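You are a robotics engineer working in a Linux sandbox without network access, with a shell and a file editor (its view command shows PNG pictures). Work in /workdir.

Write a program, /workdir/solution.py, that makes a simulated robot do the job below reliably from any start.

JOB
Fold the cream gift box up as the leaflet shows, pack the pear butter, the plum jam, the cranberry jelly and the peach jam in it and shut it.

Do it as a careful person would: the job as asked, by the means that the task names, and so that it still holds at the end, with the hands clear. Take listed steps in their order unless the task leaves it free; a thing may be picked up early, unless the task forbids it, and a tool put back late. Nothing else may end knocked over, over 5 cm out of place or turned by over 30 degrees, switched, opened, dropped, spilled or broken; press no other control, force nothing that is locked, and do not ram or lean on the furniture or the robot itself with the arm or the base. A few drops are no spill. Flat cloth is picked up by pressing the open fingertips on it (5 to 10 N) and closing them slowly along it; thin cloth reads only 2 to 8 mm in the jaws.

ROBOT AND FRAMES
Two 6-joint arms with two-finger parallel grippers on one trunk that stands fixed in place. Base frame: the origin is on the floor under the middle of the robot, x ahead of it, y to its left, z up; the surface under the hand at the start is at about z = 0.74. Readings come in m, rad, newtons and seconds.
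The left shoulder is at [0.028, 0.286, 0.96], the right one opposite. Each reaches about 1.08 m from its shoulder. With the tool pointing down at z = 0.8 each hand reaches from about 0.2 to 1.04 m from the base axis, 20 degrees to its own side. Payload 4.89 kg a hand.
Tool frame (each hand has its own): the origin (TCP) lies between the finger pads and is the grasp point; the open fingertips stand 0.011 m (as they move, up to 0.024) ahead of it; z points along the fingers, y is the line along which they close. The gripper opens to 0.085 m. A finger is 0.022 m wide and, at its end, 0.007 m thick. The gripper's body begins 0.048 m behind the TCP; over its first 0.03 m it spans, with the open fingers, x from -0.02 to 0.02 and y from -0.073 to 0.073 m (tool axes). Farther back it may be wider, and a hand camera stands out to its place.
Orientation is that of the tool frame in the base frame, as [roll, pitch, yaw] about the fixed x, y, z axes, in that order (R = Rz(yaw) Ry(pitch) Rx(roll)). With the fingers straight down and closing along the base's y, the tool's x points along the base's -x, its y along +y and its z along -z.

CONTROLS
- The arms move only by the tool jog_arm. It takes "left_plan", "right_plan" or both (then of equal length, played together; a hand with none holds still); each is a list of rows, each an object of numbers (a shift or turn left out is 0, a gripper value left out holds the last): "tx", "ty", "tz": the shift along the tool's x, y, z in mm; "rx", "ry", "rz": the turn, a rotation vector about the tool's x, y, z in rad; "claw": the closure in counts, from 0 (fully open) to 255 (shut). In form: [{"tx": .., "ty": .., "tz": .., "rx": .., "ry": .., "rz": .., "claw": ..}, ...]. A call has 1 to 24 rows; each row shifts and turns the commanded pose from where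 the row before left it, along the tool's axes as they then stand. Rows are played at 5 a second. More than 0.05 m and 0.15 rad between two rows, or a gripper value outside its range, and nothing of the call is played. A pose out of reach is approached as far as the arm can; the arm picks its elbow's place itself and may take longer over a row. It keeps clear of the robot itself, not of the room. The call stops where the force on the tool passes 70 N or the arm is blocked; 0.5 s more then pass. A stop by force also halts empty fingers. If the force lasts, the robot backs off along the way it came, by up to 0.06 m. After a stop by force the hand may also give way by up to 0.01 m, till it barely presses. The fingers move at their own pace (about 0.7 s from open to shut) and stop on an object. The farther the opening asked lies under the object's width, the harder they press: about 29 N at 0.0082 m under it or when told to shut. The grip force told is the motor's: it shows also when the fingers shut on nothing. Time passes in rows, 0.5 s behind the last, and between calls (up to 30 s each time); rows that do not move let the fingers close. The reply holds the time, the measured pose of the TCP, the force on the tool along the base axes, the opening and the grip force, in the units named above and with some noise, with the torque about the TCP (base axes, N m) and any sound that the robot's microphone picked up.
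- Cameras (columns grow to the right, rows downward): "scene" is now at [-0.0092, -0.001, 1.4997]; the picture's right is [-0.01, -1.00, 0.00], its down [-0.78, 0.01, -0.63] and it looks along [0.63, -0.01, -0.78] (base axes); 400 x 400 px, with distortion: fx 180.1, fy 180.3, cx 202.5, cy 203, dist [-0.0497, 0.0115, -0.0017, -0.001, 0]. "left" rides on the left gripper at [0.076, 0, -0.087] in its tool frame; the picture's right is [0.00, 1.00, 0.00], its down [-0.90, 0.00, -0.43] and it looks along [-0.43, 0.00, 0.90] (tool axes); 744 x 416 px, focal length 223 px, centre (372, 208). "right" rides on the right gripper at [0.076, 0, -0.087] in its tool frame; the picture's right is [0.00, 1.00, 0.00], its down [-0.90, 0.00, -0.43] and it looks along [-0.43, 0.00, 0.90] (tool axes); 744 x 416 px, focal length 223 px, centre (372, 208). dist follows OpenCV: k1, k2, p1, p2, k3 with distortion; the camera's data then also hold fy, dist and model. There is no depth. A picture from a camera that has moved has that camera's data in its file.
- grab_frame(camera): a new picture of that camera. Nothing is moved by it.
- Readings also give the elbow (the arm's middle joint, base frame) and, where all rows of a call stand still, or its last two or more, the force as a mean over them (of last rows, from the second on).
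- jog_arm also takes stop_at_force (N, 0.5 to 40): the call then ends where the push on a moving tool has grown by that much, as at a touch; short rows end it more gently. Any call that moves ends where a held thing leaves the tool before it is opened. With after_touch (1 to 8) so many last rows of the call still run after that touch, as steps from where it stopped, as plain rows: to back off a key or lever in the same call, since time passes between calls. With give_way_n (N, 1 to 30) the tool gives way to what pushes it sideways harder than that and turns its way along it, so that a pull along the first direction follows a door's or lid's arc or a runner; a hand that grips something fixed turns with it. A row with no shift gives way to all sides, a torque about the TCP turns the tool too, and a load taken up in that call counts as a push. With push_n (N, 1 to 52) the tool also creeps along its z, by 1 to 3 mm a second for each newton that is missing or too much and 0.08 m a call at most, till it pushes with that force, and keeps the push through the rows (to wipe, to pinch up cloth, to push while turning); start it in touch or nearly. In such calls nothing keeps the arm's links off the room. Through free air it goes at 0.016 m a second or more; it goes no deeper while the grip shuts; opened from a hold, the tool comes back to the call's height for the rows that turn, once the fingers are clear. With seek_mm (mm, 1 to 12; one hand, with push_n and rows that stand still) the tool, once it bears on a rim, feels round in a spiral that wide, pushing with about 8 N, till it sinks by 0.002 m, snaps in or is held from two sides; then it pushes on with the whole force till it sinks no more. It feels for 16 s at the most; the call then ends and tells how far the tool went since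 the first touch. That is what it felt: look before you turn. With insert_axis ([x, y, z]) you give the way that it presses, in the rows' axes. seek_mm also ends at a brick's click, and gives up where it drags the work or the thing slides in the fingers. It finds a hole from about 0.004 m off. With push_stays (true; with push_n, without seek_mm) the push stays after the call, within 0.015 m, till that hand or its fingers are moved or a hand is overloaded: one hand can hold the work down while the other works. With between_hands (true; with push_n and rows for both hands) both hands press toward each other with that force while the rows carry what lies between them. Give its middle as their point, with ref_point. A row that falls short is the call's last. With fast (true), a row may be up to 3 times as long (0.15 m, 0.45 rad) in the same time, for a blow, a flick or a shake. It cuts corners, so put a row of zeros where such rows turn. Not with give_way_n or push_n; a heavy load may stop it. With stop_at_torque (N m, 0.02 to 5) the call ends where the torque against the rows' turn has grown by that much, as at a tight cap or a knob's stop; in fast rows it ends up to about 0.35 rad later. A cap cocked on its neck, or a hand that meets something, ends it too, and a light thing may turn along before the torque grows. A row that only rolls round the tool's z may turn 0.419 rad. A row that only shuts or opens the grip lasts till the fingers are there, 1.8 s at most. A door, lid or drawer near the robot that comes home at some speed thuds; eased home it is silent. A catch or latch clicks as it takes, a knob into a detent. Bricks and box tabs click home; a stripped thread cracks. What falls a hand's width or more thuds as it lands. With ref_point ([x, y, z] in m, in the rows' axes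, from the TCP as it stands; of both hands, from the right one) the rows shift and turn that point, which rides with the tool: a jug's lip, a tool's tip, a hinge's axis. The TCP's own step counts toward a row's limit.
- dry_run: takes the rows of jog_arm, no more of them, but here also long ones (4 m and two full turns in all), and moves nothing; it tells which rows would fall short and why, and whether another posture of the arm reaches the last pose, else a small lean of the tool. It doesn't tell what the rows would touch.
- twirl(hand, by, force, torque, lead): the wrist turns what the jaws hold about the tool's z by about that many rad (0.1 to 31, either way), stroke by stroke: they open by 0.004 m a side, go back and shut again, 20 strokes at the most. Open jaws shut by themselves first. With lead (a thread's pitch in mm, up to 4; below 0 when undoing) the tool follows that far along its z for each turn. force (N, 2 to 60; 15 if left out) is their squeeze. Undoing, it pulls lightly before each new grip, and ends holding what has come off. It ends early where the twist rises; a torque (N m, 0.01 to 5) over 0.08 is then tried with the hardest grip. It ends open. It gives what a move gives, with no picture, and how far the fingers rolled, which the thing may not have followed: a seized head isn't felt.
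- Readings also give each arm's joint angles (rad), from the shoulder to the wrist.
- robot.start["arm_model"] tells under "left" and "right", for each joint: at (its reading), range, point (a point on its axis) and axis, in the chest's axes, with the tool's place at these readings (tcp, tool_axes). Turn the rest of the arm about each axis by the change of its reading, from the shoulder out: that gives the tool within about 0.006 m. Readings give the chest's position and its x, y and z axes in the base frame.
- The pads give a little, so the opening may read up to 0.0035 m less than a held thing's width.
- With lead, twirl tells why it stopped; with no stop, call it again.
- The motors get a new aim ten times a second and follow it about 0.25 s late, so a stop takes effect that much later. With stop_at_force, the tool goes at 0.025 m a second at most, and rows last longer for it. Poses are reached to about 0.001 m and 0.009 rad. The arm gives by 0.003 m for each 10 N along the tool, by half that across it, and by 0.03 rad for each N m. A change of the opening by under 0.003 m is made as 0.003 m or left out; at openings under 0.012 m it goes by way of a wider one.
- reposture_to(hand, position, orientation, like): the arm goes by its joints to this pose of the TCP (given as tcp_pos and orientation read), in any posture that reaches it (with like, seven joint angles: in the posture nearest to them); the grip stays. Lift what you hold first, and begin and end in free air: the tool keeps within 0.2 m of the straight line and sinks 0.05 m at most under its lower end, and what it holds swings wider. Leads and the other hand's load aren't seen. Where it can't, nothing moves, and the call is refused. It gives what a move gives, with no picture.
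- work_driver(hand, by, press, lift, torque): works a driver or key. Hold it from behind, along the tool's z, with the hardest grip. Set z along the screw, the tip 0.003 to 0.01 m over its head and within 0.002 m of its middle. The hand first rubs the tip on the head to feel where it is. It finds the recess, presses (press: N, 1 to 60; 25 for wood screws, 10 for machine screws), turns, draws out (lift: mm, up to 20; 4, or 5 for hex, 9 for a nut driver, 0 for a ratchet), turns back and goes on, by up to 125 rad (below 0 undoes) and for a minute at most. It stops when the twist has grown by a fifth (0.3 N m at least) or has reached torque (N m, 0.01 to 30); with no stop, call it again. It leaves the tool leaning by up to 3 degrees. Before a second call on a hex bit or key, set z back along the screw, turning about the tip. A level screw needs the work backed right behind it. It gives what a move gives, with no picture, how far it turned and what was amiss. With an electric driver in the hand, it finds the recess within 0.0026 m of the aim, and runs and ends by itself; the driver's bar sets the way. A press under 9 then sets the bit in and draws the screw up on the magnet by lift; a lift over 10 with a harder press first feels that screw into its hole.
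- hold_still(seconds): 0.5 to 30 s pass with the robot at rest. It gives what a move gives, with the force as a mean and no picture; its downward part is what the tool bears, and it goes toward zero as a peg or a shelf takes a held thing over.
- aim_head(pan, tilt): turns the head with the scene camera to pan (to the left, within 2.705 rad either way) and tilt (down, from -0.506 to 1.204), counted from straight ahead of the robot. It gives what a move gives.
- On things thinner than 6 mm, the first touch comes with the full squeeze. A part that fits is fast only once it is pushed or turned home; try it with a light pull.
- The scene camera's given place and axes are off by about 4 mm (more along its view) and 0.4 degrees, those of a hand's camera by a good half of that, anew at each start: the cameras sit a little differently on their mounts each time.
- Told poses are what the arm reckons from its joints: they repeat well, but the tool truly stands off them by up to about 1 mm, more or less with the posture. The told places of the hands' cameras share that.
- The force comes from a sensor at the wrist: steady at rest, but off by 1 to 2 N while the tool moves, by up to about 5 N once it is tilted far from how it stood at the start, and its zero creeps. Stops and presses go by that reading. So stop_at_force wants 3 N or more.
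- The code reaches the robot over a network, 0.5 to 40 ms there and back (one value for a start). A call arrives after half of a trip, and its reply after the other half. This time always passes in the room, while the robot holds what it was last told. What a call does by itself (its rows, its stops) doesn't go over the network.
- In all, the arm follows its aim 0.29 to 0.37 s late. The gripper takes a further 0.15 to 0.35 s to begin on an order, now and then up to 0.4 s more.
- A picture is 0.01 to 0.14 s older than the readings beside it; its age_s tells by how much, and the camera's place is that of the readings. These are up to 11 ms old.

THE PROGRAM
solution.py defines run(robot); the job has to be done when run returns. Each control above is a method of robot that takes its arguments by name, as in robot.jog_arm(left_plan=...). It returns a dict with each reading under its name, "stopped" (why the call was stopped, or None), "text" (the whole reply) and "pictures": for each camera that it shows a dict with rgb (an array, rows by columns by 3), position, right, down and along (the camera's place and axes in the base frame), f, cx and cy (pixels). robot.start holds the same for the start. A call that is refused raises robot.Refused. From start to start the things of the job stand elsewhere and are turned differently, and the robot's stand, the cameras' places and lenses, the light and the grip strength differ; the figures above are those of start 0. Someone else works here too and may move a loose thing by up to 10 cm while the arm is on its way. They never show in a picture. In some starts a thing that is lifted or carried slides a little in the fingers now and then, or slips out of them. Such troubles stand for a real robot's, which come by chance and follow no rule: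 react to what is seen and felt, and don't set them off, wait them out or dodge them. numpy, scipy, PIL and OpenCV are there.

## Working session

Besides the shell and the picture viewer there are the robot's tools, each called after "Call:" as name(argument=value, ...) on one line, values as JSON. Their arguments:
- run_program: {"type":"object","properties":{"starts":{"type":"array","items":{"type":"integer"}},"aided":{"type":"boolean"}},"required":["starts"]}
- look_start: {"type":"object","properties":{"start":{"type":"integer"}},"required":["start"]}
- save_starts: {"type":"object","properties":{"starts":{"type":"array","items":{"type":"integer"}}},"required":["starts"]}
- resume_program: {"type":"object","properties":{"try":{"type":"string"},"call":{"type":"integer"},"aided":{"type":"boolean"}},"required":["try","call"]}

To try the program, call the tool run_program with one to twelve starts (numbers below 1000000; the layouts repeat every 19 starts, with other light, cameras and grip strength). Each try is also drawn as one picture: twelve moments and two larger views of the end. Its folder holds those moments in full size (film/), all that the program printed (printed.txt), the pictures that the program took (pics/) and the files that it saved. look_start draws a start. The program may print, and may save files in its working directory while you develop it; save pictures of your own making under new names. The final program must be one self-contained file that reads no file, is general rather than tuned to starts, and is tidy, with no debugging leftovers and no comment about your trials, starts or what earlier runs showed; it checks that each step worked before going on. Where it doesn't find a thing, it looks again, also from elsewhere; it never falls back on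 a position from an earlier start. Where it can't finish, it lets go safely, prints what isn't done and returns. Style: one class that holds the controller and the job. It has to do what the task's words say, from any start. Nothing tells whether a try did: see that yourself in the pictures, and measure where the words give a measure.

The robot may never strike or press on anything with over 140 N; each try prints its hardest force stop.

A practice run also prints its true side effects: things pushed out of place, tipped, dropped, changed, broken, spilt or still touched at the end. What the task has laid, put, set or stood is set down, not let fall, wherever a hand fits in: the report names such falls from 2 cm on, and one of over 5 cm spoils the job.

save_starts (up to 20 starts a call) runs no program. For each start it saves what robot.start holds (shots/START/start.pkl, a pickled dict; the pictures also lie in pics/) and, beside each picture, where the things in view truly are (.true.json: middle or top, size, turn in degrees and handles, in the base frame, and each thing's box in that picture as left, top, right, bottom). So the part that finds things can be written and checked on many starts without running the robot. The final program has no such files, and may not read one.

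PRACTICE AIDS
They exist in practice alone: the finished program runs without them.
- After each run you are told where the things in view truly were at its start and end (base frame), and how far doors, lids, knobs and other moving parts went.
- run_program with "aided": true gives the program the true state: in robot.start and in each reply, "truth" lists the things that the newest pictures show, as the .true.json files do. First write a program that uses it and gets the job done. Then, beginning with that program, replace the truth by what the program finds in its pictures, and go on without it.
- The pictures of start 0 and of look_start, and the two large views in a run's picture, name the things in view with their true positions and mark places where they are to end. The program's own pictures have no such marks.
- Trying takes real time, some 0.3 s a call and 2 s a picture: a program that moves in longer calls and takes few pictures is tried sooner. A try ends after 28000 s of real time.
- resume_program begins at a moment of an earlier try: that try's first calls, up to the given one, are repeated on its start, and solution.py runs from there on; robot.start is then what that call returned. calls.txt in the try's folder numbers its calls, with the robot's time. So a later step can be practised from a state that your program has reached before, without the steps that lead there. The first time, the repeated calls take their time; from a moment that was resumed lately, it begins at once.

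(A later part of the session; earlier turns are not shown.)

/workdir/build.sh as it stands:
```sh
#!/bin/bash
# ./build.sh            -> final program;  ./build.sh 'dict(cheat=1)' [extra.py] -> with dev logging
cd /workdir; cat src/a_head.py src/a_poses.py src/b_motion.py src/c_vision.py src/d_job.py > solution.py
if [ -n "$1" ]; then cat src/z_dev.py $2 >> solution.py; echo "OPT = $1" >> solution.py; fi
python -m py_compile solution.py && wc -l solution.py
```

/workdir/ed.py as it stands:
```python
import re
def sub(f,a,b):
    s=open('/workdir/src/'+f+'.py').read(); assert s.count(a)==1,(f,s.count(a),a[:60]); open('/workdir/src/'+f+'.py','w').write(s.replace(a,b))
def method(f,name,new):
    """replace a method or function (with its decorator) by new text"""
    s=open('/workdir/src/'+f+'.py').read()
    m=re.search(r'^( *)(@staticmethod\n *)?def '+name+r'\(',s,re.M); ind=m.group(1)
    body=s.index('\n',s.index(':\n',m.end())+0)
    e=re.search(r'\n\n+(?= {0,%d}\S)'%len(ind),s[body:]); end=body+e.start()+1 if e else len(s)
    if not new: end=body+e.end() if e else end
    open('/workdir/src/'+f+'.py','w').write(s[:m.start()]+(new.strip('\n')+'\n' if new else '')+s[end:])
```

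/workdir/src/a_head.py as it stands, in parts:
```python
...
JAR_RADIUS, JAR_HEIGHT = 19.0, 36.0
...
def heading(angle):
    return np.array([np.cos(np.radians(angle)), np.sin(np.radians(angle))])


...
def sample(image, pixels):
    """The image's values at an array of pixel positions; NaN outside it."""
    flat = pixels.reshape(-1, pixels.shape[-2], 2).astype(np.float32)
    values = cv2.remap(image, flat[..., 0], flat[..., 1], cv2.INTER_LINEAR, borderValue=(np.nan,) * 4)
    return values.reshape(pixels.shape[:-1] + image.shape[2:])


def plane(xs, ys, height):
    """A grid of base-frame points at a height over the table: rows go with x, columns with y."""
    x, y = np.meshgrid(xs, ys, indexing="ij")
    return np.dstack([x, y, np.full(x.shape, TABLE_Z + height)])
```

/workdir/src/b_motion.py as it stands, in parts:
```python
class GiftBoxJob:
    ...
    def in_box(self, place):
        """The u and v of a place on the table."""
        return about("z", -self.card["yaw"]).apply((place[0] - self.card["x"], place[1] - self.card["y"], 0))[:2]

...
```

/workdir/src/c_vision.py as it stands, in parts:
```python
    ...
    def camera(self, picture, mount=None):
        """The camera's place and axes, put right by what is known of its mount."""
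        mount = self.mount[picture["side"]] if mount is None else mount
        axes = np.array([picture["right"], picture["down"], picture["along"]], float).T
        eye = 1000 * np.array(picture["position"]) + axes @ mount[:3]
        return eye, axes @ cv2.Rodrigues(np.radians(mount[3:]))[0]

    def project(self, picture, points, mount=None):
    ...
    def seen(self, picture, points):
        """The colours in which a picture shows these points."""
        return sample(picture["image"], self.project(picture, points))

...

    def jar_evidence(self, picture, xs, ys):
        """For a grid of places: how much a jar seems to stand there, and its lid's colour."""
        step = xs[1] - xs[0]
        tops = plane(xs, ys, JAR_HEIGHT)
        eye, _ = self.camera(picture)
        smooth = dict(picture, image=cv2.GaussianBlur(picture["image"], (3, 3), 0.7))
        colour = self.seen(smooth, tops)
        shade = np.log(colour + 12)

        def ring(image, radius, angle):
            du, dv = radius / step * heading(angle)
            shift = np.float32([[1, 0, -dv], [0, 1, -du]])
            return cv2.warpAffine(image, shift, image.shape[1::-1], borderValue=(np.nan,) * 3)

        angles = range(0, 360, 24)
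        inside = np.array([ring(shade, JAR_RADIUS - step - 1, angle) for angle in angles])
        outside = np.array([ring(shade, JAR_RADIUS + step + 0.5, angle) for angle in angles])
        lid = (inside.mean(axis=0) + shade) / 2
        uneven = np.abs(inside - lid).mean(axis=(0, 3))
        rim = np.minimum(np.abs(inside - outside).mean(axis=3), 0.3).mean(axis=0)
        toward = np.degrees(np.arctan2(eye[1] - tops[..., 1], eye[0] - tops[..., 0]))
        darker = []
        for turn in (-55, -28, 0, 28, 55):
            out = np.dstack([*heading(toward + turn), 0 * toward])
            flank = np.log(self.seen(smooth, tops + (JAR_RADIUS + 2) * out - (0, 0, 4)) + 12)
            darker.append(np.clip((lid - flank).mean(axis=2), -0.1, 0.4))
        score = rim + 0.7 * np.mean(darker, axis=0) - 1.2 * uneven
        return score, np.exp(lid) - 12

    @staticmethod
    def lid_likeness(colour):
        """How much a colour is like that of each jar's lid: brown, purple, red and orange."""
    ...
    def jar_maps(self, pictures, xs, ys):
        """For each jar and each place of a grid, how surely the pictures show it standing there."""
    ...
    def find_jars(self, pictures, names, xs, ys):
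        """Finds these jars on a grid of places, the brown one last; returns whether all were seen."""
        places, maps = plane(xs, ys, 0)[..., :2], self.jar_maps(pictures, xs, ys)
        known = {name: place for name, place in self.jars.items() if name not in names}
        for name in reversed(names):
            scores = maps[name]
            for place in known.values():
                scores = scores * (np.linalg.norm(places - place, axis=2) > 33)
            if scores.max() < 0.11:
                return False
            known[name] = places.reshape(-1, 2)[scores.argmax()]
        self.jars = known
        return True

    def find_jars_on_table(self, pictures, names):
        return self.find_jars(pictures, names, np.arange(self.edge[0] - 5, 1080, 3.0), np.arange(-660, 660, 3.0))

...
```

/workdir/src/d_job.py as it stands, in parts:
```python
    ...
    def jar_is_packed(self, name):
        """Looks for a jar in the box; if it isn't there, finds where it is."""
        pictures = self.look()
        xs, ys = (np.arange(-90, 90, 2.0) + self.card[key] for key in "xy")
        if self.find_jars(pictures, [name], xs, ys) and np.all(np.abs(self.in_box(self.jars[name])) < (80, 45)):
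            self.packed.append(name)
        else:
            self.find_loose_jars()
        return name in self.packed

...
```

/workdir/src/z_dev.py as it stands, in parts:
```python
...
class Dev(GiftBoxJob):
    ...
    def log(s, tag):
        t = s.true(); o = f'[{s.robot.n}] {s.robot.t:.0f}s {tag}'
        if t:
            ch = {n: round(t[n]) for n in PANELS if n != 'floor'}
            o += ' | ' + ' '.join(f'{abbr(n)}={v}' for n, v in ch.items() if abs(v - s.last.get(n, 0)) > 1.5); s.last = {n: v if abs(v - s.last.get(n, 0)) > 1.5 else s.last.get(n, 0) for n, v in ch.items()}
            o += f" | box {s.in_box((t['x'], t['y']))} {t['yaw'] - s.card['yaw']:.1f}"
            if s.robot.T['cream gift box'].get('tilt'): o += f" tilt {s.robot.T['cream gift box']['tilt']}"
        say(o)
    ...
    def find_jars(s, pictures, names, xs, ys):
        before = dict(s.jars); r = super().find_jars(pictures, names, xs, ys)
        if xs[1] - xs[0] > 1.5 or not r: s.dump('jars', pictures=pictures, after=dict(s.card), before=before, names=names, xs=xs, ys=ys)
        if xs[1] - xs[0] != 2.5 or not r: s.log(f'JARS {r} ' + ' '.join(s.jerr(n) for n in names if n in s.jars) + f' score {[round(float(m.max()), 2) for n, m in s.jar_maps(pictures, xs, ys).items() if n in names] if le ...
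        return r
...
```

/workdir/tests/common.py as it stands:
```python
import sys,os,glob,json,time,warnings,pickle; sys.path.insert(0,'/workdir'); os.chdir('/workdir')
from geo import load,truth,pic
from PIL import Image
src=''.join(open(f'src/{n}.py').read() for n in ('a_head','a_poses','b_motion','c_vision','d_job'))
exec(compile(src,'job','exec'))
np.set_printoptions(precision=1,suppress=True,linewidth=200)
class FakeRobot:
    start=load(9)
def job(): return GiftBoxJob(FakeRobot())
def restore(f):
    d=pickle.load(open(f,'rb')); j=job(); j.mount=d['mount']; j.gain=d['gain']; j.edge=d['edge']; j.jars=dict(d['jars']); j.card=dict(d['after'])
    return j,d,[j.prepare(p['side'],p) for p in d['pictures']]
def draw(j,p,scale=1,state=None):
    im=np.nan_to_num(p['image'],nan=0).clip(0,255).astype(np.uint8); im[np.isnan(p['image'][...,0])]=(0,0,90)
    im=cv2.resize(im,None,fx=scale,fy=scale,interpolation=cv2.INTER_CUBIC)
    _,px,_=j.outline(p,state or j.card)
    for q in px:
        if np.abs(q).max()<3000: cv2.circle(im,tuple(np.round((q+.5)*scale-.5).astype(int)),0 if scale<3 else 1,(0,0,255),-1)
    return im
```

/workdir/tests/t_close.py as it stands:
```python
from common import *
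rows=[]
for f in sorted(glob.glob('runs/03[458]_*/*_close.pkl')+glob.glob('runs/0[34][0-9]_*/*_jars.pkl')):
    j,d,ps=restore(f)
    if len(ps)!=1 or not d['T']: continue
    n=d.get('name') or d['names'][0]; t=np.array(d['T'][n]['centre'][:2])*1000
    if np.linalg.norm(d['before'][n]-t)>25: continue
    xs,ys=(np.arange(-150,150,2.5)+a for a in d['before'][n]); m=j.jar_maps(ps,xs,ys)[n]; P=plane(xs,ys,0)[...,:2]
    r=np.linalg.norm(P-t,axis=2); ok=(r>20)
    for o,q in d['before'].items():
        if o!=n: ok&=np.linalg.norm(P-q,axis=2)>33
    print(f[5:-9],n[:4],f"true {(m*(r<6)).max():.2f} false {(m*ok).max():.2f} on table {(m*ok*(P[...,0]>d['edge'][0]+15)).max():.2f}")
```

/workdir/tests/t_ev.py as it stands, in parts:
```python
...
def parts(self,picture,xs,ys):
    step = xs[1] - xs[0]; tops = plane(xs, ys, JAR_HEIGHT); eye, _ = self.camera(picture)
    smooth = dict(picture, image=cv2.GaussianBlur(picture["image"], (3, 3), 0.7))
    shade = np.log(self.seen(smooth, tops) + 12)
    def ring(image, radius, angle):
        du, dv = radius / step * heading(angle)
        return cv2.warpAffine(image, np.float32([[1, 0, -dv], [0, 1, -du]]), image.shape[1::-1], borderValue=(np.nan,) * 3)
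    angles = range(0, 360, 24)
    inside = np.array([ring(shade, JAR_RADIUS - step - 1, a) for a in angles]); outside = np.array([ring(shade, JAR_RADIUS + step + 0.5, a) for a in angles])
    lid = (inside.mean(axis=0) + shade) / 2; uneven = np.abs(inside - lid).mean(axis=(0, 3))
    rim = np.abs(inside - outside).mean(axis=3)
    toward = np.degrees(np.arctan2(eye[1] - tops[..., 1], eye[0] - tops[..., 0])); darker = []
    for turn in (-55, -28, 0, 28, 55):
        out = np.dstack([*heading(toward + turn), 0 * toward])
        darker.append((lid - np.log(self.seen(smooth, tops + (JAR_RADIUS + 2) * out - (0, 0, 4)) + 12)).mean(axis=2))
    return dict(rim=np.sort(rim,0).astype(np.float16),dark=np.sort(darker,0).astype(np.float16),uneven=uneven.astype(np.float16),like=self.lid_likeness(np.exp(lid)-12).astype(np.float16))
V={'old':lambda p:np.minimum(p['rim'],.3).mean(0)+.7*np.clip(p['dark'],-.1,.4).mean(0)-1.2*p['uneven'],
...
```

```bash
cd /workdir/tests && cat > t_fp.py <<'EOF'
from common import *
tiles=[]
for f in ['runs/035_start10/272_close.pkl','runs/035_start10/009_close.pkl','runs/034_start8/009_close.pkl','runs/038_start5/009_jars.pkl']:
    j,d,ps=restore(f); n='pear butter'; t=np.array(d['T'][n]['centre'][:2])*1000
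    xs,ys=(np.arange(-150,150,2.5)+a for a in d['before'][n]); m=j.jar_maps(ps,xs,ys)[n]; P=plane(xs,ys,0)[...,:2]
    ok=(np.linalg.norm(P-t,axis=2)>20)&(P[...,0]>d['edge'][0]+10)
    for o,q in d['before'].items():
        if o!=n: ok&=np.linalg.norm(P-q,axis=2)>33
    q=P.reshape(-1,2)[(m*ok).argmax()]; im=np.nan_to_num(ps[0]['image']).clip(0,255).astype(np.uint8)
    for c,col in ((q,(255,0,0)),(t,(0,255,0))):
        for a in range(0,360,20): cv2.circle(im,tuple(j.project(ps[0],np.array([*(c+19*heading(a)),776])).round().astype(int)),1,col,-1)
    tiles.append(im[:330,60:690]); print(q-t)
Image.fromarray(np.vstack([np.hstack(tiles[:2]),np.hstack(tiles[2:])])).save('view/one.png')
EOF
python t_fp.py
```

```text
[  0. -37.]
[-85.    5.5]
[-34.5 -63.5]
[-16.5  30.5]
```

View /workdir/view/one.png

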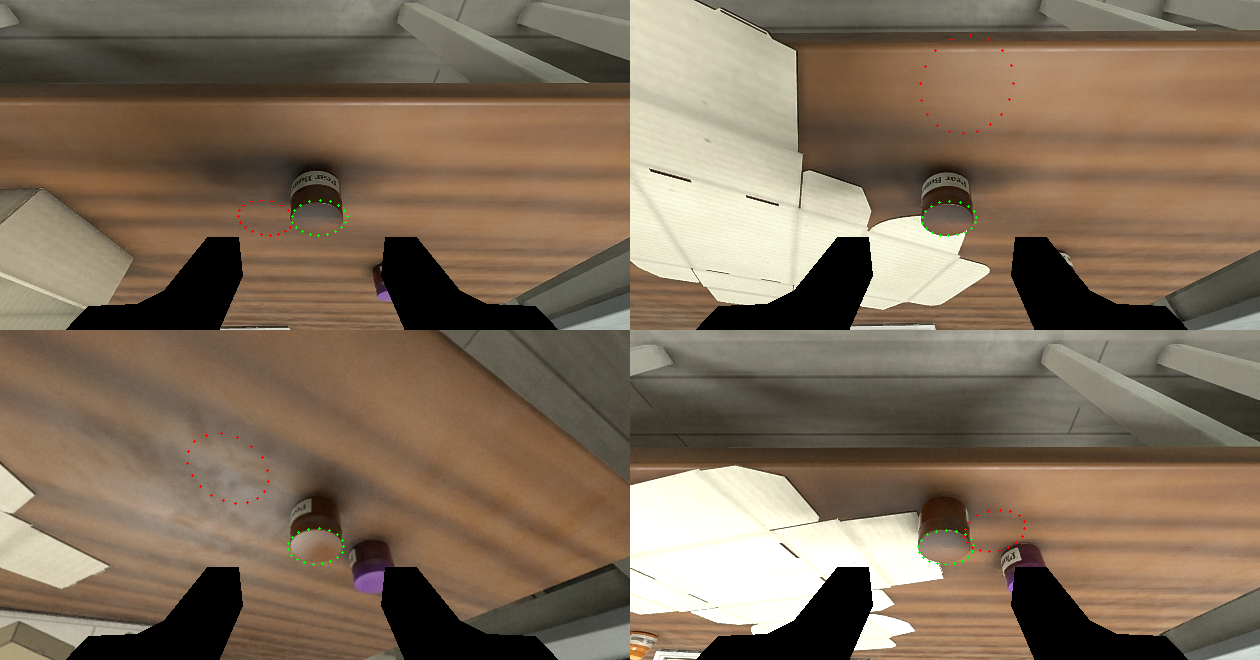

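```bash
cd /workdir/tests && python - <<'EOF'
s=open('t_ev.py').read()
s=s.replace("    return dict(rim=","""    lg=np.log(picture['image']+12); lap=np.abs(cv2.GaussianBlur(lg,(0,0),0.9,)-cv2.GaussianBlur(lg,(0,0),2.0)).mean(axis=2)
    E=sample(cv2.dilate(np.nan_to_num(lap),np.ones((3,3))),self.project(picture,tops))
    sharp=np.array([ring(E,JAR_RADIUS,a) for a in angles])
    return dict(sharp=np.sort(np.nan_to_num(sharp),0),rim=""")
a=s.index("V={"); b=s.index("res={")
s=s[:a]+"""old=lambda p:np.minimum(p['rim'],.3).mean(0)+.7*np.clip(p['dark'],-.1,.4).mean(0)-1.2*p['uneven']
old2=lambda p:np.minimum(p['rim'],.3).mean(0)+.7*np.clip(p['dark'],-.1,.4).mean(0)-.7*p['uneven']
V={'old':old,'q3':lambda p:p['sharp'][3]*10+0*old(p),'q7':lambda p:p['sharp'][7]*10+0*old(p),
'g3':lambda p:old(p)*np.minimum(p['sharp'][3]/.03,1),'g5':lambda p:old(p)*np.minimum(p['sharp'][5]/.03,1),'g7':lambda p:old(p)*np.minimum(p['sharp'][7]/.04,1),
'h5':lambda p:old2(p)*np.minimum(p['sharp'][5]/.03,1),'h7':lambda p:old2(p)*np.minimum(p['sharp'][7]/.04,1)}
"""+s[b:]
open('t_ev2.py','w').write(s)
EOF
python t_ev2.py 2>&1 | grep -v Warn
```

```text
old C cran t0.36 f0.00 r0.00 | C peac t0.26 f0.05 r0.13 | C pear t0.27 f0.25 r0.83 | C plum t0.36 f0.06 r0.13 | S cran t0.22 f0.02 r0.06 | S peac t0.37 f0.06 r0.12 | S pear t0.21 f0.16 r0.50 | S plum t0.37 f0.03 r0.08
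q3 C cran t0.27 f0.27 r0.98 | C peac t0.28 f0.20 r0.61 | C pear t0.24 f0.47 r1.41 | C plum t0.28 f0.34 r0.99 | S cran t0.34 f0.71 r1.50 | S peac t0.69 f0.49 r0.52 | S pear t0.20 f1.11 r5.05 | S plum t0.28 f0.64 r2.26
q7 C cran t0.34 f0.84 r2.46 | C peac t0.36 f0.38 r0.84 | C pear t0.44 f1.71 r1.69 | C plum t0.46 f1.08 r1.82 | S cran t0.52 f1.05 r1.52 | S peac t0.80 f0.91 r0.74 | S pear t0.40 f1.64 r4.00 | S plum t0.55 f0.82 r1.41
g3 C cran t0.28 f0.00 r0.00 | C peac t0.25 f0.02 r0.09 | C pear t0.20 f0.18 r0.90 | C plum t0.36 f0.01 r0.03 | S cran t0.22 f0.02 r0.06 | S peac t0.36 f0.06 r0.13 | S pear t0.12 f0.14 r0.58 | S plum t0.31 f0.03 r0.08
g5 C cran t0.30 f0.00 r0.00 | C peac t0.26 f0.03 r0.10 | C pear t0.25 f0.23 r0.79 | C plum t0.36 f0.01 r0.03 | S cran t0.22 f0.02 r0.06 | S peac t0.37 f0.06 r0.13 | S pear t0.16 f0.16 r0.50 | S plum t0.31 f0.03 r0.08
g7 C cran t0.27 f0.00 r0.00 | C peac t0.26 f0.02 r0.08 | C pear t0.25 f0.23 r0.68 | C plum t0.36 f0.01 r0.03 | S cran t0.22 f0.02 r0.06 | S peac t0.37 f0.06 r0.13 | S pear t0.17 f0.16 r0.51 | S plum t0.37 f0.03 r0.08
h5 C cran t0.34 f0.01 r0.02 | C peac t0.29 f0.10 r0.35 | C pear t0.31 f0.29 r0.74 | C plum t0.40 f0.03 r0.07 | S cran t0.28 f0.09 r0.22 | S peac t0.39 f0.14 r0.27 | S pear t0.19 f0.24 r0.61 | S plum t0.34 f0.10 r0.23
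h7 C cran t0.30 f0.01 r0.02 | C peac t0.29 f0.08 r0.28 | C pear t0.31 f0.30 r0.76 | C plum t0.40 f0.03 r0.07 | S cran t0.28 f0.09 r0.22 | S peac t0.39 f0.14 r0.27 | S pear t0.21 f0.24 r0.61 | S plum t0.40 f0.10 r0.23
```

```bash
cd /workdir/tests && python - <<'EOF'
s=open('t_ev.py').read()
s=s.replace("    return dict(rim=","""    fl=[]
    for turn in (-88,88):
        out=np.dstack([*heading(toward+turn),0*toward])
        fl.append(np.mean([np.abs(np.log(self.seen(smooth,tops+(JAR_RADIUS-step-.5)*out-(0,0,h))+12)-np.log(self.seen(smooth,tops+(JAR_RADIUS+step+.5)*out-(0,0,h))+12)).mean(axis=2) for h in (10,20,30)],axis=0))
    return dict(fl=np.sort(fl,0),rim=""")
a=s.index("V={"); b=s.index("res={")
s=s[:a]+"""old=lambda p:np.minimum(p['rim'],.3).mean(0)+.7*np.clip(p['dark'],-.1,.4).mean(0)-1.2*p['uneven']
V={'old':old,'f1':lambda p:old(p)+.5*np.minimum(p['fl'][0],.4),'f2':lambda p:old(p)*np.minimum(p['fl'][0]/.15,1),'f3':lambda p:old(p)*np.minimum(p['fl'][0]/.25,1),
'f4':lambda p:.7*old(p)+.7*np.minimum(p['fl'][0],.25)}
"""+s[b:]
open('t_ev3.py','w').write(s)
EOF
python t_ev3.py 2>&1 | grep -v Warn
```

```text
old C cran t0.36 f0.00 r0.00 | C peac t0.26 f0.05 r0.13 | C pear t0.27 f0.25 r0.83 | C plum t0.36 f0.06 r0.13 | S cran t0.22 f0.02 r0.06 | S peac t0.37 f0.06 r0.12 | S pear t0.21 f0.16 r0.50 | S plum t0.37 f0.03 r0.08
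f1 C cran t0.54 f0.06 r0.11 | C peac t0.37 f0.11 r0.29 | C pear t0.47 f0.27 r0.53 | C plum t0.56 f0.07 r0.12 | S cran t0.40 f0.04 r0.09 | S peac t0.50 f0.10 r0.15 | S pear t0.30 f0.21 r0.49 | S plum t0.49 f0.08 r0.15
f2 C cran t0.36 f0.00 r0.00 | C peac t0.26 f0.03 r0.12 | C pear t0.27 f0.17 r0.50 | C plum t0.36 f0.01 r0.02 | S cran t0.22 f0.02 r0.04 | S peac t0.37 f0.06 r0.11 | S pear t0.21 f0.11 r0.36 | S plum t0.37 f0.03 r0.07
f3 C cran t0.36 f0.00 r0.00 | C peac t0.25 f0.02 r0.09 | C pear t0.27 f0.11 r0.31 | C plum t0.36 f0.01 r0.01 | S cran t0.22 f0.02 r0.06 | S peac t0.34 f0.05 r0.10 | S pear t0.16 f0.08 r0.26 | S plum t0.33 f0.03 r0.07
f4 C cran t0.43 f0.12 r0.28 | C peac t0.32 f0.13 r0.40 | C pear t0.36 f0.23 r0.57 | C plum t0.43 f0.06 r0.12 | S cran t0.33 f0.05 r0.12 | S peac t0.38 f0.10 r0.19 | S pear t0.28 f0.17 r0.50 | S plum t0.41 f0.09 r0.19
```

```bash
cd /workdir && cat > /tmp/e6.py <<'EOF'
import sys; sys.path.insert(0,'/workdir')
from ed import *
method('c_vision','jar_evidence','''
    def jar_evidence(self, picture, xs, ys):
        """For a grid of places: how much a jar seems to stand there, and its lid's colour.

        A jar has an even lid with a rim, a darker body under it and two flanks that stand out.
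        """
        step, tops = xs[1] - xs[0], plane(xs, ys, JAR_HEIGHT)
        eye, _ = self.camera(picture)
        toward = np.degrees(np.arctan2(eye[1] - tops[..., 1], eye[0] - tops[..., 0]))
        shades = dict(picture, image=np.log(cv2.GaussianBlur(picture["image"], (3, 3), 0.7) + 12))
        middle = self.seen(shades, tops)

        def ring(radius):
            shifts = [radius / step * heading(angle) for angle in range(0, 360, 24)]
            return np.array([cv2.warpAffine(middle, np.float32([[1, 0, dy], [0, 1, dx]]), middle.shape[1::-1],
                                            borderValue=(np.nan,) * 3) for dx, dy in shifts])

        def body(turn, radius, depth):
            return self.seen(shades, tops + np.dstack([*radius * heading(toward + turn), 0 * toward - depth]))

        inner, outer = JAR_RADIUS - step - 1, JAR_RADIUS + step + 0.5
        inside = ring(inner)
        lid = (inside.mean(axis=0) + middle) / 2
        uneven = np.abs(inside - lid).mean(axis=(0, 3))
        rim = np.minimum(np.abs(inside - ring(outer)).mean(axis=3), 0.3).mean(axis=0)
        darker = np.mean([np.clip((lid - body(turn, JAR_RADIUS + 2, 4)).mean(axis=2), -0.1, 0.4)
                          for turn in (-55, -28, 0, 28, 55)], axis=0)
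        flanks = [np.mean([np.abs(body(turn, inner, depth) - body(turn, outer, depth)) for depth in (10, 20, 30)],
                          axis=(0, 3)) for turn in (-88, 88)]
        return (rim + 0.7 * darker - 1.2 * uneven) * np.minimum(np.minimum(*flanks) / 0.22, 1), np.exp(lid) - 12
''')
sub('c_vision','''            scores = maps[name]
''','''            scores = maps[name] * (places[..., 0] > self.edge[0] + 5)
''')
sub('c_vision','scores.max() < 0.11','scores.max() < 0.1')
sub('c_vision','np.arange(self.edge[0] - 5, 1080, 3.0)','np.arange(self.edge[0] - 20, 1080, 3.0)')
EOF
python /tmp/e6.py; cd tests; python t_close.py | awk '{print $2,$4,$9}' | sort | awk '{printf "%s; ",$0}'; python - <<'EOF'
from common import *
j,d,ps=restore('runs/035_start10/328_look.pkl'); j.card=d['true']
xs,ys=(np.arange(-90,90,2.)+j.card[k] for k in 'xy'); P=plane(xs,ys,0)[...,:2]
for n,m in j.jar_maps(ps,xs,ys).items():
    r=np.linalg.norm(P-np.array(d['T'][n]['centre'][:2])*1000,axis=2); print(n,(m*(r<7)).max().round(2),(m*(r>20)).max().round(2))
EOF
python t_kin.py 1 2>&1 | grep -E "table=.*@-?[23][0-9][0-9],|arm=" | cut -c1-200 | head -8; cd ..; ./build.sh 'dict()'
```

```text
cran 0.37 0.00; cran 0.38 0.00; cran 0.38 0.00; cran 0.39 0.00; peac 0.27 0.01; peac 0.37 0.00; peac 0.37 0.01; peac 0.38 0.01; peac 0.41 0.01; peac 0.50 0.00; pear 0.27 0.05; pear 0.29 0.04; pear 0.29 0.04; pear 0.29 0.06; pear 0.30 0.04; pear 0.30 0.07; pear 0.35 0.10; pear 0.36 0.10; plum 0.37 0.00; plum 0.38 0.00; plum 0.43 0.00; plum 0.44 0.00; plum 0.45 0.00; plum 0.45 0.00; plum 0.45 0.00; plum 0.45 0.00; pear butter 0.16 0.22
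plum jam 0.34 0.0
cranberry jelly 0.26 0.0
peach jam 0.4 0.0
r raise_side:1048/play:397 arm={'q1': -15, 'sing': 24, 'q7': 10, 'D': np.float64(0.258), 'W': array([ 0.4, -0.4,  0.8]), 'w1': array([ 0.3, -0.5,  0.8]), 'E': array([ 0.4, -0.5,  1.2])} finger/outerR=
l raise_side:1048/play:397 arm={'q1': -15, 'sing': 24, 'q7': -4, 'D': np.float64(0.275), 'W': array([0.4, 0.4, 0.8]), 'w1': array([0.3, 0.5, 0.8]), 'E': array([0.4, 0.5, 1.2])} finger/outerL=-6.5@-158
l fold_wings:1132/play:397 arm={'q1': 25, 'sing': 67, 'q7': -8, 'D': np.float64(0.476), 'W': array([0.4, 0.1, 0.9]), 'w1': array([0.5, 0.2, 0.8]), 'E': array([0.4, 0.3, 1.2])}
r fold_wings:1132/play:397 arm={'q1': 27, 'sing': 62, 'q7': 10, 'D': np.float64(0.48), 'W': array([ 0.4, -0.1,  0.9]), 'w1': array([ 0.5, -0.2,  0.8]), 'E': array([ 0.4, -0.3,  1.2])}
l grip:421/play:397 arm={'q1': 25, 'sing': 67, 'q7': -8, 'D': np.float64(0.476), 'W': array([0.4, 0.1, 0.9]), 'w1': array([0.5, 0.2, 0.8]), 'E': array([0.4, 0.3, 1.2])}
l let_go:451/play:397 arm={'q1': 28, 'sing': 64, 'q7': -9, 'D': np.float64(0.435), 'W': array([0.4, 0.1, 0.9]), 'w1': array([0.4, 0.2, 0.8]), 'E': array([0.4, 0.3, 1.2])}
r grip:421/play:397 arm={'q1': 27, 'sing': 62, 'q7': 10, 'D': np.float64(0.48), 'W': array([ 0.4, -0.1,  0.9]), 'w1': array([ 0.5, -0.2,  0.8]), 'E': array([ 0.4, -0.3,  1.2])}
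r let_go:451/play:397 arm={'q1': 30, 'sing': 59, 'q7': 11, 'D': np.float64(0.442), 'W': array([ 0.4, -0.1,  0.9]), 'w1': array([ 0.4, -0.2,  0.8]), 'E': array([ 0.4, -0.2,  1.2])}
1315 solution.py
```

```bash
cd /workdir && cat > /tmp/e7.py <<'EOF'
import sys; sys.path.insert(0,'/workdir')
from ed import *
sub('d_job','''        xs, ys = (np.arange(-90, 90, 2.0) + self.card[key] for key in "xy")
        if self.find_jars(pictures, [name], xs, ys) and np.all(np.abs(self.in_box(self.jars[name])) < (80, 45)):
''','''        xs, ys = np.arange(-44, 45, 2.0) + self.card["x"], np.arange(-76, 77, 2.0) + self.card["y"]
        if self.find_jars(pictures, [name], xs, ys):
''')
EOF
python /tmp/e7.py; ./build.sh 'dict()'; cat > brief.sh <<'EOF'
#!/bin/bash
# short log of a run folder
grep -vE "^\[[0-9]+\] [0-9]+s     |match|STEP.*-> None|STEP.*-> True" /workdir/runs/$1/dev.txt | cut -c1-${2:-150}
EOF
chmod +x brief.sh
```

```text
1315 solution.py
```

Call:
run_program(starts=[4,5], aided=true)

```text
start 4: the program ran to its end; ended at 718 s after 333 calls; force stops 0; side effects: none; picture: runs/039_start4/film.png
truly, at the start (base frame, m): cream gift box middle [0.664, -0.123, 0.741], turned -95.0 degrees; pear butter middle [0.653, 0.338, 0.758], turned -14.0 degrees; cream gift box inside top [0.668, -0.124, 0.742], turned -95.0 degrees; plum jam middle [0.601, 0.222, 0.758], turned 136.0 degrees; cranberry jelly middle [0.767, -0.444, 0.758], turned -163.0 degrees; peach jam middle [0.834, -0.356, 0.758], turned -119.0 degrees; cream gift box left inner wall middle [0.682, 0.069, 0.741], turned to 0.0 degrees (shut 90.0, open 0.0); cream gift box left wall top middle [0.679, 0.036, 0.741], turned to 0.0 degrees (shut 90.0, open 0.0); cream gift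 box right front ear middle [0.569, -0.234, 0.741], turned to -0.0 degrees (shut 90.0, open 0.0); cream gift box right wall top middle [0.65, -0.283, 0.741], turned to 0.0 degrees (shut 90.0, open 0.0); cream gift box right inner wall middle [0.647, -0.316, 0.741], turned to 0.0 degrees (shut 90.0, open 0.0); cream gift box left front ear middle [0.59, 0.002, 0.741], turned to -0.0 degrees (shut 90.0, open 0.0); cream gift box left outer wall middle [0.676, 0.003, 0.741], turned to -0.0 degrees (shut 90.0, open 0.0); cream gift box right outer wall middle [0.653, -0.25, 0.741], turned to -0.0 degrees (shut 90.0, open 0.0); cream gift box left back ear middle [0.76, -0.013, 0.741], turned to 0.0 degrees (shut 90.0, open 0.0); cream gift box right back ear middle [0.739, -0.249, 0.741], turned to 0.0 degrees (shut 90.0, open 0.0)
truly, at the end (base frame, m): cream gift box middle [0.655, 0.179, 0.741], turned -77.0 degrees; pear butter middle [0.726, 0.041, 0.758], turned -34.0 degrees; cream gift box inside top [0.659, 0.18, 0.742], turned -77.0 degrees; cranberry jelly middle [0.767, -0.444, 0.758], turned -163.0 degrees; peach jam middle [0.834, -0.356, 0.758], turned -119.0 degrees; cream gift box tuck flap middle [0.711, 0.192, 0.941], turned to 0.8 degrees (shut 90.0, open 0.0); cream gift box lid middle [0.711, 0.192, 0.858], turned to -0.0 degrees (shut 90.0, open 0.0); cream gift box left lid wing middle [0.686, 0.3, 0.859], turned to -0.3 degrees (shut 90.0, open 0.0); cream gift box right lid wing middle [0.737, 0.084, 0.859], turned to -0.4 degrees (shut 90.0, open 0.0); cream gift box left wall top middle [0.634, 0.27, 0.803], turned to 88.3 degrees (shut 90.0, open 0.0); cream gift box right wall top middle [0.677, 0.088, 0.803], turned to 89.2 degrees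 (shut 90.0, open 0.0); cream gift box left inner wall middle [0.634, 0.267, 0.773], turned to 91.0 degrees (shut 90.0, open 0.0); cream gift box left outer wall middle [0.633, 0.272, 0.772], turned to 89.6 degrees (shut 90.0, open 0.0); cream gift box front wall middle [0.601, 0.166, 0.772], turned to 89.3 degrees (shut 90.0, open 0.0); cream gift box back wall middle [0.71, 0.192, 0.772], turned to 89.4 degrees (shut 90.0, open 0.0); cream gift box right inner wall middle [0.676, 0.09, 0.773], turned to 91.0 degrees (shut 90.0, open 0.0)
truly, parts that move: cream gift box left inner wall turns from 90 (shut) to 0 (open) degrees: 0 at the start, 0 to 105.2 on the way, 91 at the end; cream gift box left wall top turns from 90 (shut) to 0 (open) degrees: 0 at the start, -0.9 to 104 on the way, 88.3 at the end; cream gift box right front ear turns from 90 (shut) to 0 (open) degrees: -0 at the start, -21.4 to 151 on the way, 89.5 at the end; cream gift box right wall top turns from 90 (shut) to 0 (open) degrees: 0 at the start, 0 to 103.9 on the way, 89.2 at the end; cream gift box right inner wall turns from 90 (shut) to 0 (open) degrees: 0 at the start, 0 to 107.1 on the way, 91 at the end; cream gift box left front ear turns from 90 (shut) to 0 (open) degrees: -0 at the start, -21.4 to 148.6 on the way, 89.5 at the end; cream gift box left outer wall turns from 90 (shut) to 0 (open) degrees: -0 at the start, -0.1 to 90.4 on the way, 89.6 at the end; cream gift box right outer wall turns from 90 (shut) to 0 (open) degrees: -0 at the start, -0.1 to 90.4 on the way, 89.6 at the end
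[309] check failed: jar_is_packed ('pear butter',)
Trouble: the box was not found.
Not done: pack the pear butter; pack the plum jam; pack the cranberry jelly; pack the peach jam; fold the tuck flap; shut the lid.

start 5: the program ran to its end; ended at 473 s after 225 calls; force stops 0; side effects: none; picture: runs/039_start5/film.png
truly, at the start (base frame, m): cream gift box middle [0.657, 0.034, 0.741], turned -78.0 degrees; pear butter middle [0.562, 0.263, 0.758], turned 137.0 degrees; cream gift box inside top [0.661, 0.035, 0.742], turned -78.0 degrees; plum jam middle [0.617, 0.338, 0.758], turned 9.0 degrees; cranberry jelly middle [0.667, -0.317, 0.758], turned -90.0 degrees; peach jam middle [0.842, -0.255, 0.758], turned -174.0 degrees; cream gift box left inner wall middle [0.615, 0.223, 0.741], turned to 0.0 degrees (shut 90.0, open 0.0); cream gift box left wall top middle [0.622, 0.191, 0.741], turned to 0.0 degrees (shut 90.0, open 0.0); cream gift box left outer wall middle [0.63, 0.158, 0.741], turned to -0.0 degrees (shut 90.0, open 0.0); cream gift box left back ear middle [0.715, 0.168, 0.741], turned to 0.0 degrees (shut 90.0, open 0.0); cream gift box left front ear middle [0.548, 0.131, 0.741], turned to -0.0 degrees (shut 90.0, open 0.0); cream gift box right front ear middle [0.599, -0.1, 0.741], turned to -0.0 degrees (shut 90.0, open 0.0); cream gift box left lid wing middle [0.803, 0.18, 0.741], turned to 0.0 degrees (shut 90.0, open 0.0); cream gift box right inner wall middle [0.698, -0.154, 0.741], turned to 0.0 degrees (shut 90.0, open 0.0); cream gift box right wall top middle [0.691, -0.122, 0.741], turned to 0.0 degrees (shut 90.0, open 0.0); cream gift box right outer wall middle [0.684, -0.09, 0.741], turned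 to -0.0 degrees (shut 90.0, open 0.0)
truly, at the end (base frame, m): cream gift box middle [0.528, 0.007, 0.741], turned -90.0 degrees; pear butter middle [0.709, 0.305, 0.758], turned 116.0 degrees; cream gift box inside top [0.532, 0.007, 0.742], turned -90.0 degrees; plum jam middle [0.617, 0.338, 0.758], turned 9.0 degrees; cranberry jelly middle [0.667, -0.317, 0.758], turned -90.0 degrees; peach jam middle [0.845, -0.31, 0.758], turned -174.0 degrees; cream gift box left lid wing middle [0.597, 0.118, 0.858], turned to 0.0 degrees (shut 90.0, open 0.0); cream gift box right lid wing middle [0.598, -0.103, 0.858], turned to 0.1 degrees (shut 90.0, open 0.0); cream gift box left front ear middle [0.462, 0.124, 0.769], turned to -10.1 degrees (shut 90.0, open 0.0); cream gift box left inner wall middle [0.527, 0.2, 0.741], turned to 0.5 degrees (shut 90.0, open 0.0); cream gift box right inner wall middle [0.53, -0.186, 0.741], turned to -0.0 degrees (shut 90.0, open 0.0); cream gift box right front ear middle [0.492, -0.087, 0.774], turned to 90.3 degrees (shut 90.0, open 0.0); cream gift box left wall top middle [0.527, 0.167, 0.741], turned to -0.6 degrees (shut 90.0, open 0.0); cream gift box right wall top middle [0.53, -0.153, 0.741], turned to 0.5 degrees (shut 90.0, open 0.0); cream gift box left outer wall middle [0.528, 0.134, 0.741], turned to 0.1 degrees (shut 90.0, open 0.0); cream gift box right outer wall middle [0.529, -0.12, 0.741], turned to 0.0 degrees (shut 90.0, open 0.0)
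truly, parts that move: cream gift box left inner wall turns from 90 (shut) to 0 (open) degrees: 0 at the start, 0 to 0.9 on the way, 0.5 at the end; cream gift box left wall top turns from 90 (shut) to 0 (open) degrees: 0 at the start, -0.9 to 0.7 on the way, -0.6 at the end; cream gift box left outer wall turns from 90 (shut) to 0 (open) degrees: -0 at the start, -0.1 to 0.2 on the way, 0.1 at the end; cream gift box left back ear turns from 90 (shut) to 0 (open) degrees: 0 at the start, -23.5 to 0 on the way, -10.6 at the end; cream gift box left front ear turns from 90 (shut) to 0 (open) degrees: -0 at the start, -23.4 to -0 on the way, -10.1 at the end; cream gift box right front ear turns from 90 (shut) to 0 (open) degrees: -0 at the start, -23.4 to 151.1 on the way, 90.3 at the end; cream gift box left lid wing turns from 90 (shut) to 0 (open) degrees: 0 at the start, 0 to 0 on the way, 0 at the end; cream gift box right inner wall turns from 90 (shut) to 0 (open) degrees: 0 at the start, 0 to 0 on the way, -0 at the end
Trouble: a jar slipped out of the fingers.
[156] check failed: folded ({'right back ear': 72, 'right front ear': 72},)
[174] check failed: folded ({'right back ear': 72, 'right front ear': 72},)
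[191] check failed: folded ({'right back ear': 72, 'right front ear': 72},)
[208] check failed: folded ({'right back ear': 72, 'right front ear': 72},)
[225] check failed: folded ({'right back ear': 72, 'right front ear': 72},)
Not done: fold the right ears; crease the right wall's top; lock the right wall; fold the left ears; crease the left wall's top; lock the left wall; slide the box back from the edge; pack the pear butter; pack the plum jam; pack the cranberry jelly; pack the peach jam; fold the tuck flap; shut the lid.
```

```bash
cd /workdir && ./brief.sh 039_start4 170 | tail -32; echo; sed -n '/slide_onto/,$p' runs/039_start4/dev.txt | grep -E "^\[[0-9]+\] [0-9]+s     " | cut -c1-130 | sed -n '4,18p;26,40p'
```

```text
  [215] RESYNC right [-0.4 -1.6 -2.2] 0.000
  [226] RESYNC right [0.2 0.8 2.7] 0.000
  [227] RESYNC right [-0.2  0.7 -1.6] 0.000
[229] 523s LOOK 0.92 at 526 8 -89.6 moved 0.4 lwt=53(52) B=90(90) F=88(88) |  | box [0.8 0.2] -0.4
  [232] RESYNC right [ 0.7 -1.5  0.2] 0.000
  [244] STOP stopped in row 5 (left hand): the held thing left the tool; the commanded pose i
  [247] STOP stopped in row 5 (left hand): the held thing left the tool; the commanded pose i
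  [249] RESYNC left [0.6 0.2 1.2] 0.000
  [250] STOP stopped in row 4 (left hand): the held thing left the tool; the commanded pose i
  [253] RESYNC left [ 0.2 -0.   1.5] 0.000
  [264] RESYNC left [-0.   0.4 -1.9] 0.000
  [265] heard: click, click
[272] 604s LOOK 0.91 at 527 9 -89.1 moved 1.6 low=90(90) B=90(90) F=88(89) |  | box [ 2.1 -1.8] 0.1
  [279] RESYNC right [ 0.8  1.2 -0.2] 0.000
  [280] RESYNC left [-1.  -0.6  0.6] 0.000
[282] 627s LOOK 0.89 at 700 12 -88.7 moved 3.1 B=90(89) F=88(89) |  | box [ 1.1 -1.7] -0.3
  [285] RESYNC left [1.5 0.4 0.5] 0.000
[286] 634s JARS True pear [653. 336.] e[ 0. -2.] score [0.34] |  | box [ 1.1 -1.7] -0.3
  [293] RESYNC left [-1.3 -0.8 -0.5] 0.000
  [298] RESYNC left [1.2 1.2 1. ] 0.000
  [299] RESYNC left [-1.1 -0.9 -0.1] 0.000
[301] 660s LOOK 0.91 at 700 12 -88.7 moved 0.3 B=90(89) F=88(89) |  | box [ 0.9 -1.5] -0.3
[302] 664s JARS False pear [653. 336.] e[-72. 295.] score [0.06] |  | box [ 0.9 -1.5] -0.3
[309] 671s JARS True pear [724.  42.] e[-1.  1.] plum [721. 288.] e[-2. -1.] cran [ 766. -444.] e[-1.  0.] peac [ 832. -354.] e[-2.  2.] score  |  | box [ 0.9 -1.5] -0.3
[309] 671s STEP from 297: jar_is_packed ('pear butter',) -> False |  | box [ 0.9 -1.5] -0.3
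  [311] RESYNC left [ 1.3  0.3 -0.6] 0.000
[312] 677s JARS True pear [729.  42.] e[4.  0.5] score [0.25] |  | box [ 0.9 -1.5] -0.3
  [324] RESYNC left [ 1.   0.5 -1. ] 0.000
[327] 705s LOOK 0.58 at 693 -2 -80.2 moved 15.6 B=89(89) F=87(89) |  | box [-185.1   -6.8] 3.2
[331] 711s LOOK 0.61 at 664 141 -76.9 moved 4.0 B=90(89) F=87(89) |  | box [-39.2   0.1] -0.1
[331] 711s LOOK 0.68 at 658 150 -76.5 moved 10.4 B=89(89) F=90(89) |  | box [-29.2   3.4] -0.5
[331] TROUBLE RuntimeError('the box was not found')

[284] 633s     l[-326.1  -89.2  156.1] F[ 1.  -1.2  0.7] g85.1 e0.2/4 |  | box [ 1.1 -1.7] -0.3
[285] 634s     l[-325.4  -48.1   62.6] F[ 0.9 -1.4 -0.4] g85.1 e0.0/2 |  | box [ 1.1 -1.7] -0.3
[287] 636s     l[-325.   -44.    49.8] F[ 0.8 -1.4 -0.3] g59.2 e0.6/2 |  | box [ 1.1 -1.7] -0.3
[288] 638s     l[-324.3  -29.9   17. ] F[ 0.2 -1.1  0.4] g59.2 e1.0/2 |  | box [ 1.1 -1.7] -0.3
[289] 640s     l[-324.2  -29.9   17.2] F[-0.  -1.2  0.6] g38.1 e0.8/2 |  | box [ 1.1 -1.7] -0.3
[290] 641s     l[-324.1  -29.5   31.1] F[ 1.1 -1.2 -0.9] g38.1 e1.0/2 |  | box [ 1.1 -1.7] -0.3
[291] 642s     l[-324.9  -40.5   31.4] F[ 0.4 -0.9 -1.1] g38.1 e0.5/5 |  | box [ 1.1 -1.7] -0.3
[292] 646s     l[-28.1  34.2  65.2] F[ 1.1 -0.9 -1. ] g38.1 e1.5/4 |  | box [ 1.1 -1.7] -0.3
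[293] 648s     l[-28.1  34.1  33.9] F[ 0.6 -0.9 -0.6] g38.1 e0.0/4 |  | box [ 1.1 -1.7] -0.3
[294] 650s     l[-29.7  36.   19.2] F[ 0.4 -1.2 -0.7] g38.1 e1.2/5 |  | box [ 1.1 -1.7] -0.3
[295] 652s     l[-29.7  35.9  19.3] F[ 0.5 -1.4 -0.2] g44.0 e1.3/5 |  | box [ 1.1 -1.7] -0.3
[296] 653s     l[-29.9  35.7  63.9] F[ 0.5 -1.3 -0.4] g44.0 e1.1/4 |  | box [ 1.1 -1.7] -0.3
[297] 655s     l[-29.5  15.8 116.3] F[ 1.  -1.1 -0.6] g44.0 e1.1/5 |  | box [ 1.1 -1.7] -0.3
[298] 657s     l[-231.1  -44.5  177.4] F[ 0.1 -0.6 -0.7] g44.0 e0.0/6 r[230.2 -45.3 176.6] F[-1.2 -0.3 -0.2] g0.0 e0.6/6 |  | box 
[299] 660s     l[-126.9    9.   286. ] F[ 0.7 -1.  -1. ] g84.7 e0.0/7 r[127.6   9.8 285.8] F[ 0.3 -0.8 -0.6] g84.7 e0.6/7 |  | box
[314] 681s     l[-32.5  38.7  18.2] F[ 1.5 -1.4 -0.5] g59.2 e0.4/4 |  | box [3.  4.4] 1.7
[315] 683s     l[-32.6  38.7  18. ] F[ 1.2 -0.8 -0.8] g38.1 e0.2/4 |  | box [3.  4.4] 1.7
[316] 686s     l[-244.    39.    66.8] F[ 1.4 -0.6 -1. ] g38.1 e1.0/4 |  | box [-168.     7.3] 3.7
[317] 688s     l[-240.2  -40.9   66.7] F[ 1.7 -0.5  1.6] g38.1 e0.9/8 |  | box [-170.3  -51.7] 4.7
[318] 691s     l[-28.6  35.7  65.6] F[ 0.9 -1.7 -1.2] g38.1 e0.4/7 |  | box [-167.1  -41.7] 10.7
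[319] 692s     l[-29.1  36.1  34.1] F[ 1.1 -1.5 -0.3] g38.1 e0.7/7 |  | box [-167.1  -41.7] 10.7
[320] 694s     l[-28.7  35.6  31.1] F[ 1.  -1.2  1.4] g38.1 e0.0/0 |  | box [-167.1  -41.7] 10.7
[321] 696s     l[-28.8  35.5  31.4] F[ 0.4 -1.3  0.3] g44.0 e0.3/0 |  | box [-167.1  -41.7] 10.7
[322] 697s     l[-28.5  35.3  74.8] F[ 0.6 -0.5 -0.3] g44.0 e1.2/5 |  | box [-167.   -39.7] 12.7
[323] 698s     l[-29.3  15.7 114.6] F[ 0.9 -0.6 -0.7] g44.0 e1.0/9 |  | box [-168.1  -40.7] 11.7
[324] 702s     l[-230.4  -44.9  175.4] F[ 0.7 -0.6 -0.6] g44.0 e0.0/3 r[229.8 -45.7 176.7] F[-1.   0.   1.1] g84.7 e0.3/2 |  | box
[325] 705s     l[-128.6   10.1  286.1] F[ 0.9 -1.3 -1.4] g84.7 e0.7/6 r[127.8   9.8 286.1] F[-0.  -0.1 -0.2] g84.7 e0.2/3 |  | box
[328] 709s     l[-230.4  -45.7  176.2] F[ 0.7 -0.3 -0.8] g84.7 e0.6/6 r[229.9 -45.9 176.6] F[-0.9 -0.7 -0.6] g84.7 e0.3/2 |  | box
[329] 711s     l[-231.7  -29.8  376.4] F[ 0.9 -0.9 -0.5] g84.7 e1.2/8 r[ 202.5 -105.6  376.6] F[-0.4 -1.1 -0.4] g84.7 e0.9/3 |  | 
[332] 717s     l[-77.2 -16.4 376.5] F[ 0.9 -0.6 -0.8] g84.7 e0.1/0 |  | box [-29.2   3.4] -0.5
```

```bash
cd /workdir && ./brief.sh 039_start5 170 | head -24; grep -B6 -A8 "TROUBLE" runs/039_start5/dev.txt | cut -c1-140
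```

```text
[6] 6s JARS True pear [563. 261.] e[ 1. -2.] plum [617. 336.] e[ 0. -2.] cran [ 668. -318.] e[ 1. -1.] peac [ 842. -255.] e[0. 0.] score  |  | box [-0.2  1. ] -0.5
[6] 6s STEP from 0: work_place_is_clear  -> False |  | box [-0.2  1. ] -0.5
[9] 12s JARS True pear [561. 262.] e[-1.  -0.5] score [0.18] |  | box [-0.2  1. ] -0.5
  [13] STOP stopped in row 5 (left hand): the held thing left the tool; the commanded pose i
[13] TROUBLE RuntimeError('a jar slipped out of the fingers')
[23] 30s JARS True pear [551. 252.] e[0. 1.] TILT4 plum [617. 339.] e[0. 1.] cran [ 665. -318.] e[-2. -1.] peac [ 842. -255.] e[0. 0.] score  |  | box [-0.4  0.5] 0.4
[23] 30s STEP from 17: work_place_is_clear  -> False |  | box [-0.4  0.5] 0.4
  [25] RESYNC left [ 0.1 -1.5 -0.6] 0.000
[26] 37s JARS True pear [552. 252.] e[0.5 1. ] TILT4 score [0.21] |  | box [-0.4  0.5] 0.4
  [31] RESYNC left [-0.1  1.2  1.2] 0.000
[38] 58s JARS True peac [ 841. -254.] e[-1.  1.] score [0.32] |  | box [-0.4  0.5] 0.4
  [48] RESYNC right [ 0.2 -1.6  1. ] 0.000
[53] 78s JARS True pear [706. 303.] e[-3. -2.] plum [616. 336.] e[-1. -2.] cran [ 667. -318.] e[ 0. -1.] peac [ 844. -309.] e[-1.  1.] score  |  | box [-0.4  0.9] 0.4
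  [60] RESYNC right [-0.8  1.1 -0.3] 0.000
  [68] RESYNC right [ 0.8 -1.6  0.1] 0.000
[70] 108s LOOK 0.99 at 612 2 -90.1 moved 2.8 B=0(-0) F=0(0) |  | box [-0.8  0.9] 0.1
[70] 108s STEP from 67: blank_is_at_edge  -> False |  | box [-0.8  0.9] 0.1
  [77] RESYNC right [-0.3  1.2 -0.6] 0.000
  [84] RESYNC left [-1.5  0.   0. ] 0.000
[86] 133s LOOK 0.99 at 529 0 -91.1 moved 3.8 B=0(-0) F=0(0) |  | box [-0.8  0.9] 0.1
  [87] RESYNC right [ 0.9  0.6 -0.7] 0.000
  [89] RESYNC left [ 1.6 -1.3  0.4] 0.000
[115] 218s LOOK 0.94 at 527 3 -90.6 moved 3.3 B=91(90) F=0(0) |  | box [-0.5  1.3] -0.4
  [132] RESYNC right [-0.1 -1.5  0.4] 0.000
[9] 12s JARS True pear [561. 262.] e[-1.  -0.5] score [0.18] |  | box [-0.2  1. ] -0.5
[10] 13s     l[-244.4  -47.6   49.9] F[1.  0.6 0.9] g59.1 e0.6/2 |  | box [-0.2  1. ] -0.5
[11] 15s     l[-240.8  -33.9   18.2] F[0.3 0.2 0.5] g59.1 e1.2/2 |  | box [-0.2  1. ] -0.5
[12] 17s     l[-240.8  -33.9   18.3] F[0.6 0.1 0.8] g37.5 e1.3/2 |  | box [0.8 0.8] 0.5
  [13] STOP stopped in row 5 (left hand): the held thing left the tool; the commanded pose i
[13] 18s     l[-245.2   22.1   65.4] F[0.9 0.3 0.7] g0.0 e0.0/0 |  | box [0.8 0.8] 0.5
[13] TROUBLE RuntimeError('a jar slipped out of the fingers')
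[14] 20s     l[-245.1   22.2   65.5] F[0.8 0.2 0.6] g10.8 e0.2/0 |  | box [0.8 0.8] 0.5
[15] 22s     l[-253.5  -16.2  157.7] F[0.7 0.6 0.2] g10.8 e0.5/1 |  | box [0.8 0.8] 0.5
[16] 23s     l[-253.3  -16.3  227.6] F[0.4 0.9 0. ] g10.8 e0.7/1 |  | box [0.8 0.8] 0.5
[17] 24s     r[294.3  20.4 375.9] F[ 0.3 -0.1 -1. ] g85.1 e0.1/0 |  | box [0.8 0.8] 0.5
[17] 24s STEP from 6: clear_work_place  -> None |  | box [0.8 0.8] 0.5
[18] 27s     l[-188.2    9.2  376.3] F[ 0.3 -0.1 -0.2] g85.1 e0.6/5 r[240.8 -86.1 376.3] F[ 0.   0.6 -0.3] g85.1 e0.2/2 |  | box [0.8 0.8] 0
[21] 30s     l[-192.6  127.9  375.9] F[-0.1  0.3  0.2] g85.1 e1.0/3 r[294.8  20.5 376.4] F[ 0.2  0.1 -0.3] g85.1 e0.6/4 |  | box [0.8 0.8] 0
  [23] match 0.84 658 34 -78 edge (np.float64(520.0), np.float64(0.0))
```

```bash
cd /workdir && grep "LOOK.*rbe" runs/039_start5/dev.txt | cut -c1-130; cd tests; python - <<'EOF'
from common import *
t=[]
for f,c in (('runs/039_start5/155_look.pkl',(260,40,480,330)),('runs/038_start2/131_look.pkl',(260,40,480,330)),('runs/039_start4/301_look.pkl',(260,70,480,360))):
    j,d,ps=restore(f); t.append(np.hstack([draw(j,p,2)[2*c[1]:2*c[3]-120,2*c[0]+40:2*c[2]-60] for p in ps]))
Image.fromarray(np.vstack([np.hstack(t[:2]),np.hstack([t[2],t[2]*0])])).save('view/one.png')
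EOF
```

```text
[155] 332s LOOK 0.90 at 528 6 -89.6 moved 0.8 rbe=87(86) rfe=-2(86) B=85(83) F=100(83) |  | box [-0.5  0.5] -0.4
[173] 367s LOOK 0.89 at 528 6 -89.6 moved 0.2 rbe=86(86) rfe=46(89) B=85(83) F=100(81) |  | box [-0.3  0.7] -0.4
[190] 400s LOOK 0.89 at 528 6 -89.6 moved 0.2 rbe=87(86) rfe=-2(90) B=85(83) F=100(81) |  | box [-1.1  0.7] -0.4
[207] 434s LOOK 0.89 at 528 6 -89.6 moved 0.3 rbe=86(86) rfe=46(90) B=85(83) F=100(80) |  | box [-0.8  0.9] -0.4
[224] 468s LOOK 0.90 at 528 7 -89.6 moved 0.5 rbe=87(86) rfe=-3(90) B=85(83) F=100(80) |  | box [-0.4 -0.4] -0.4
```

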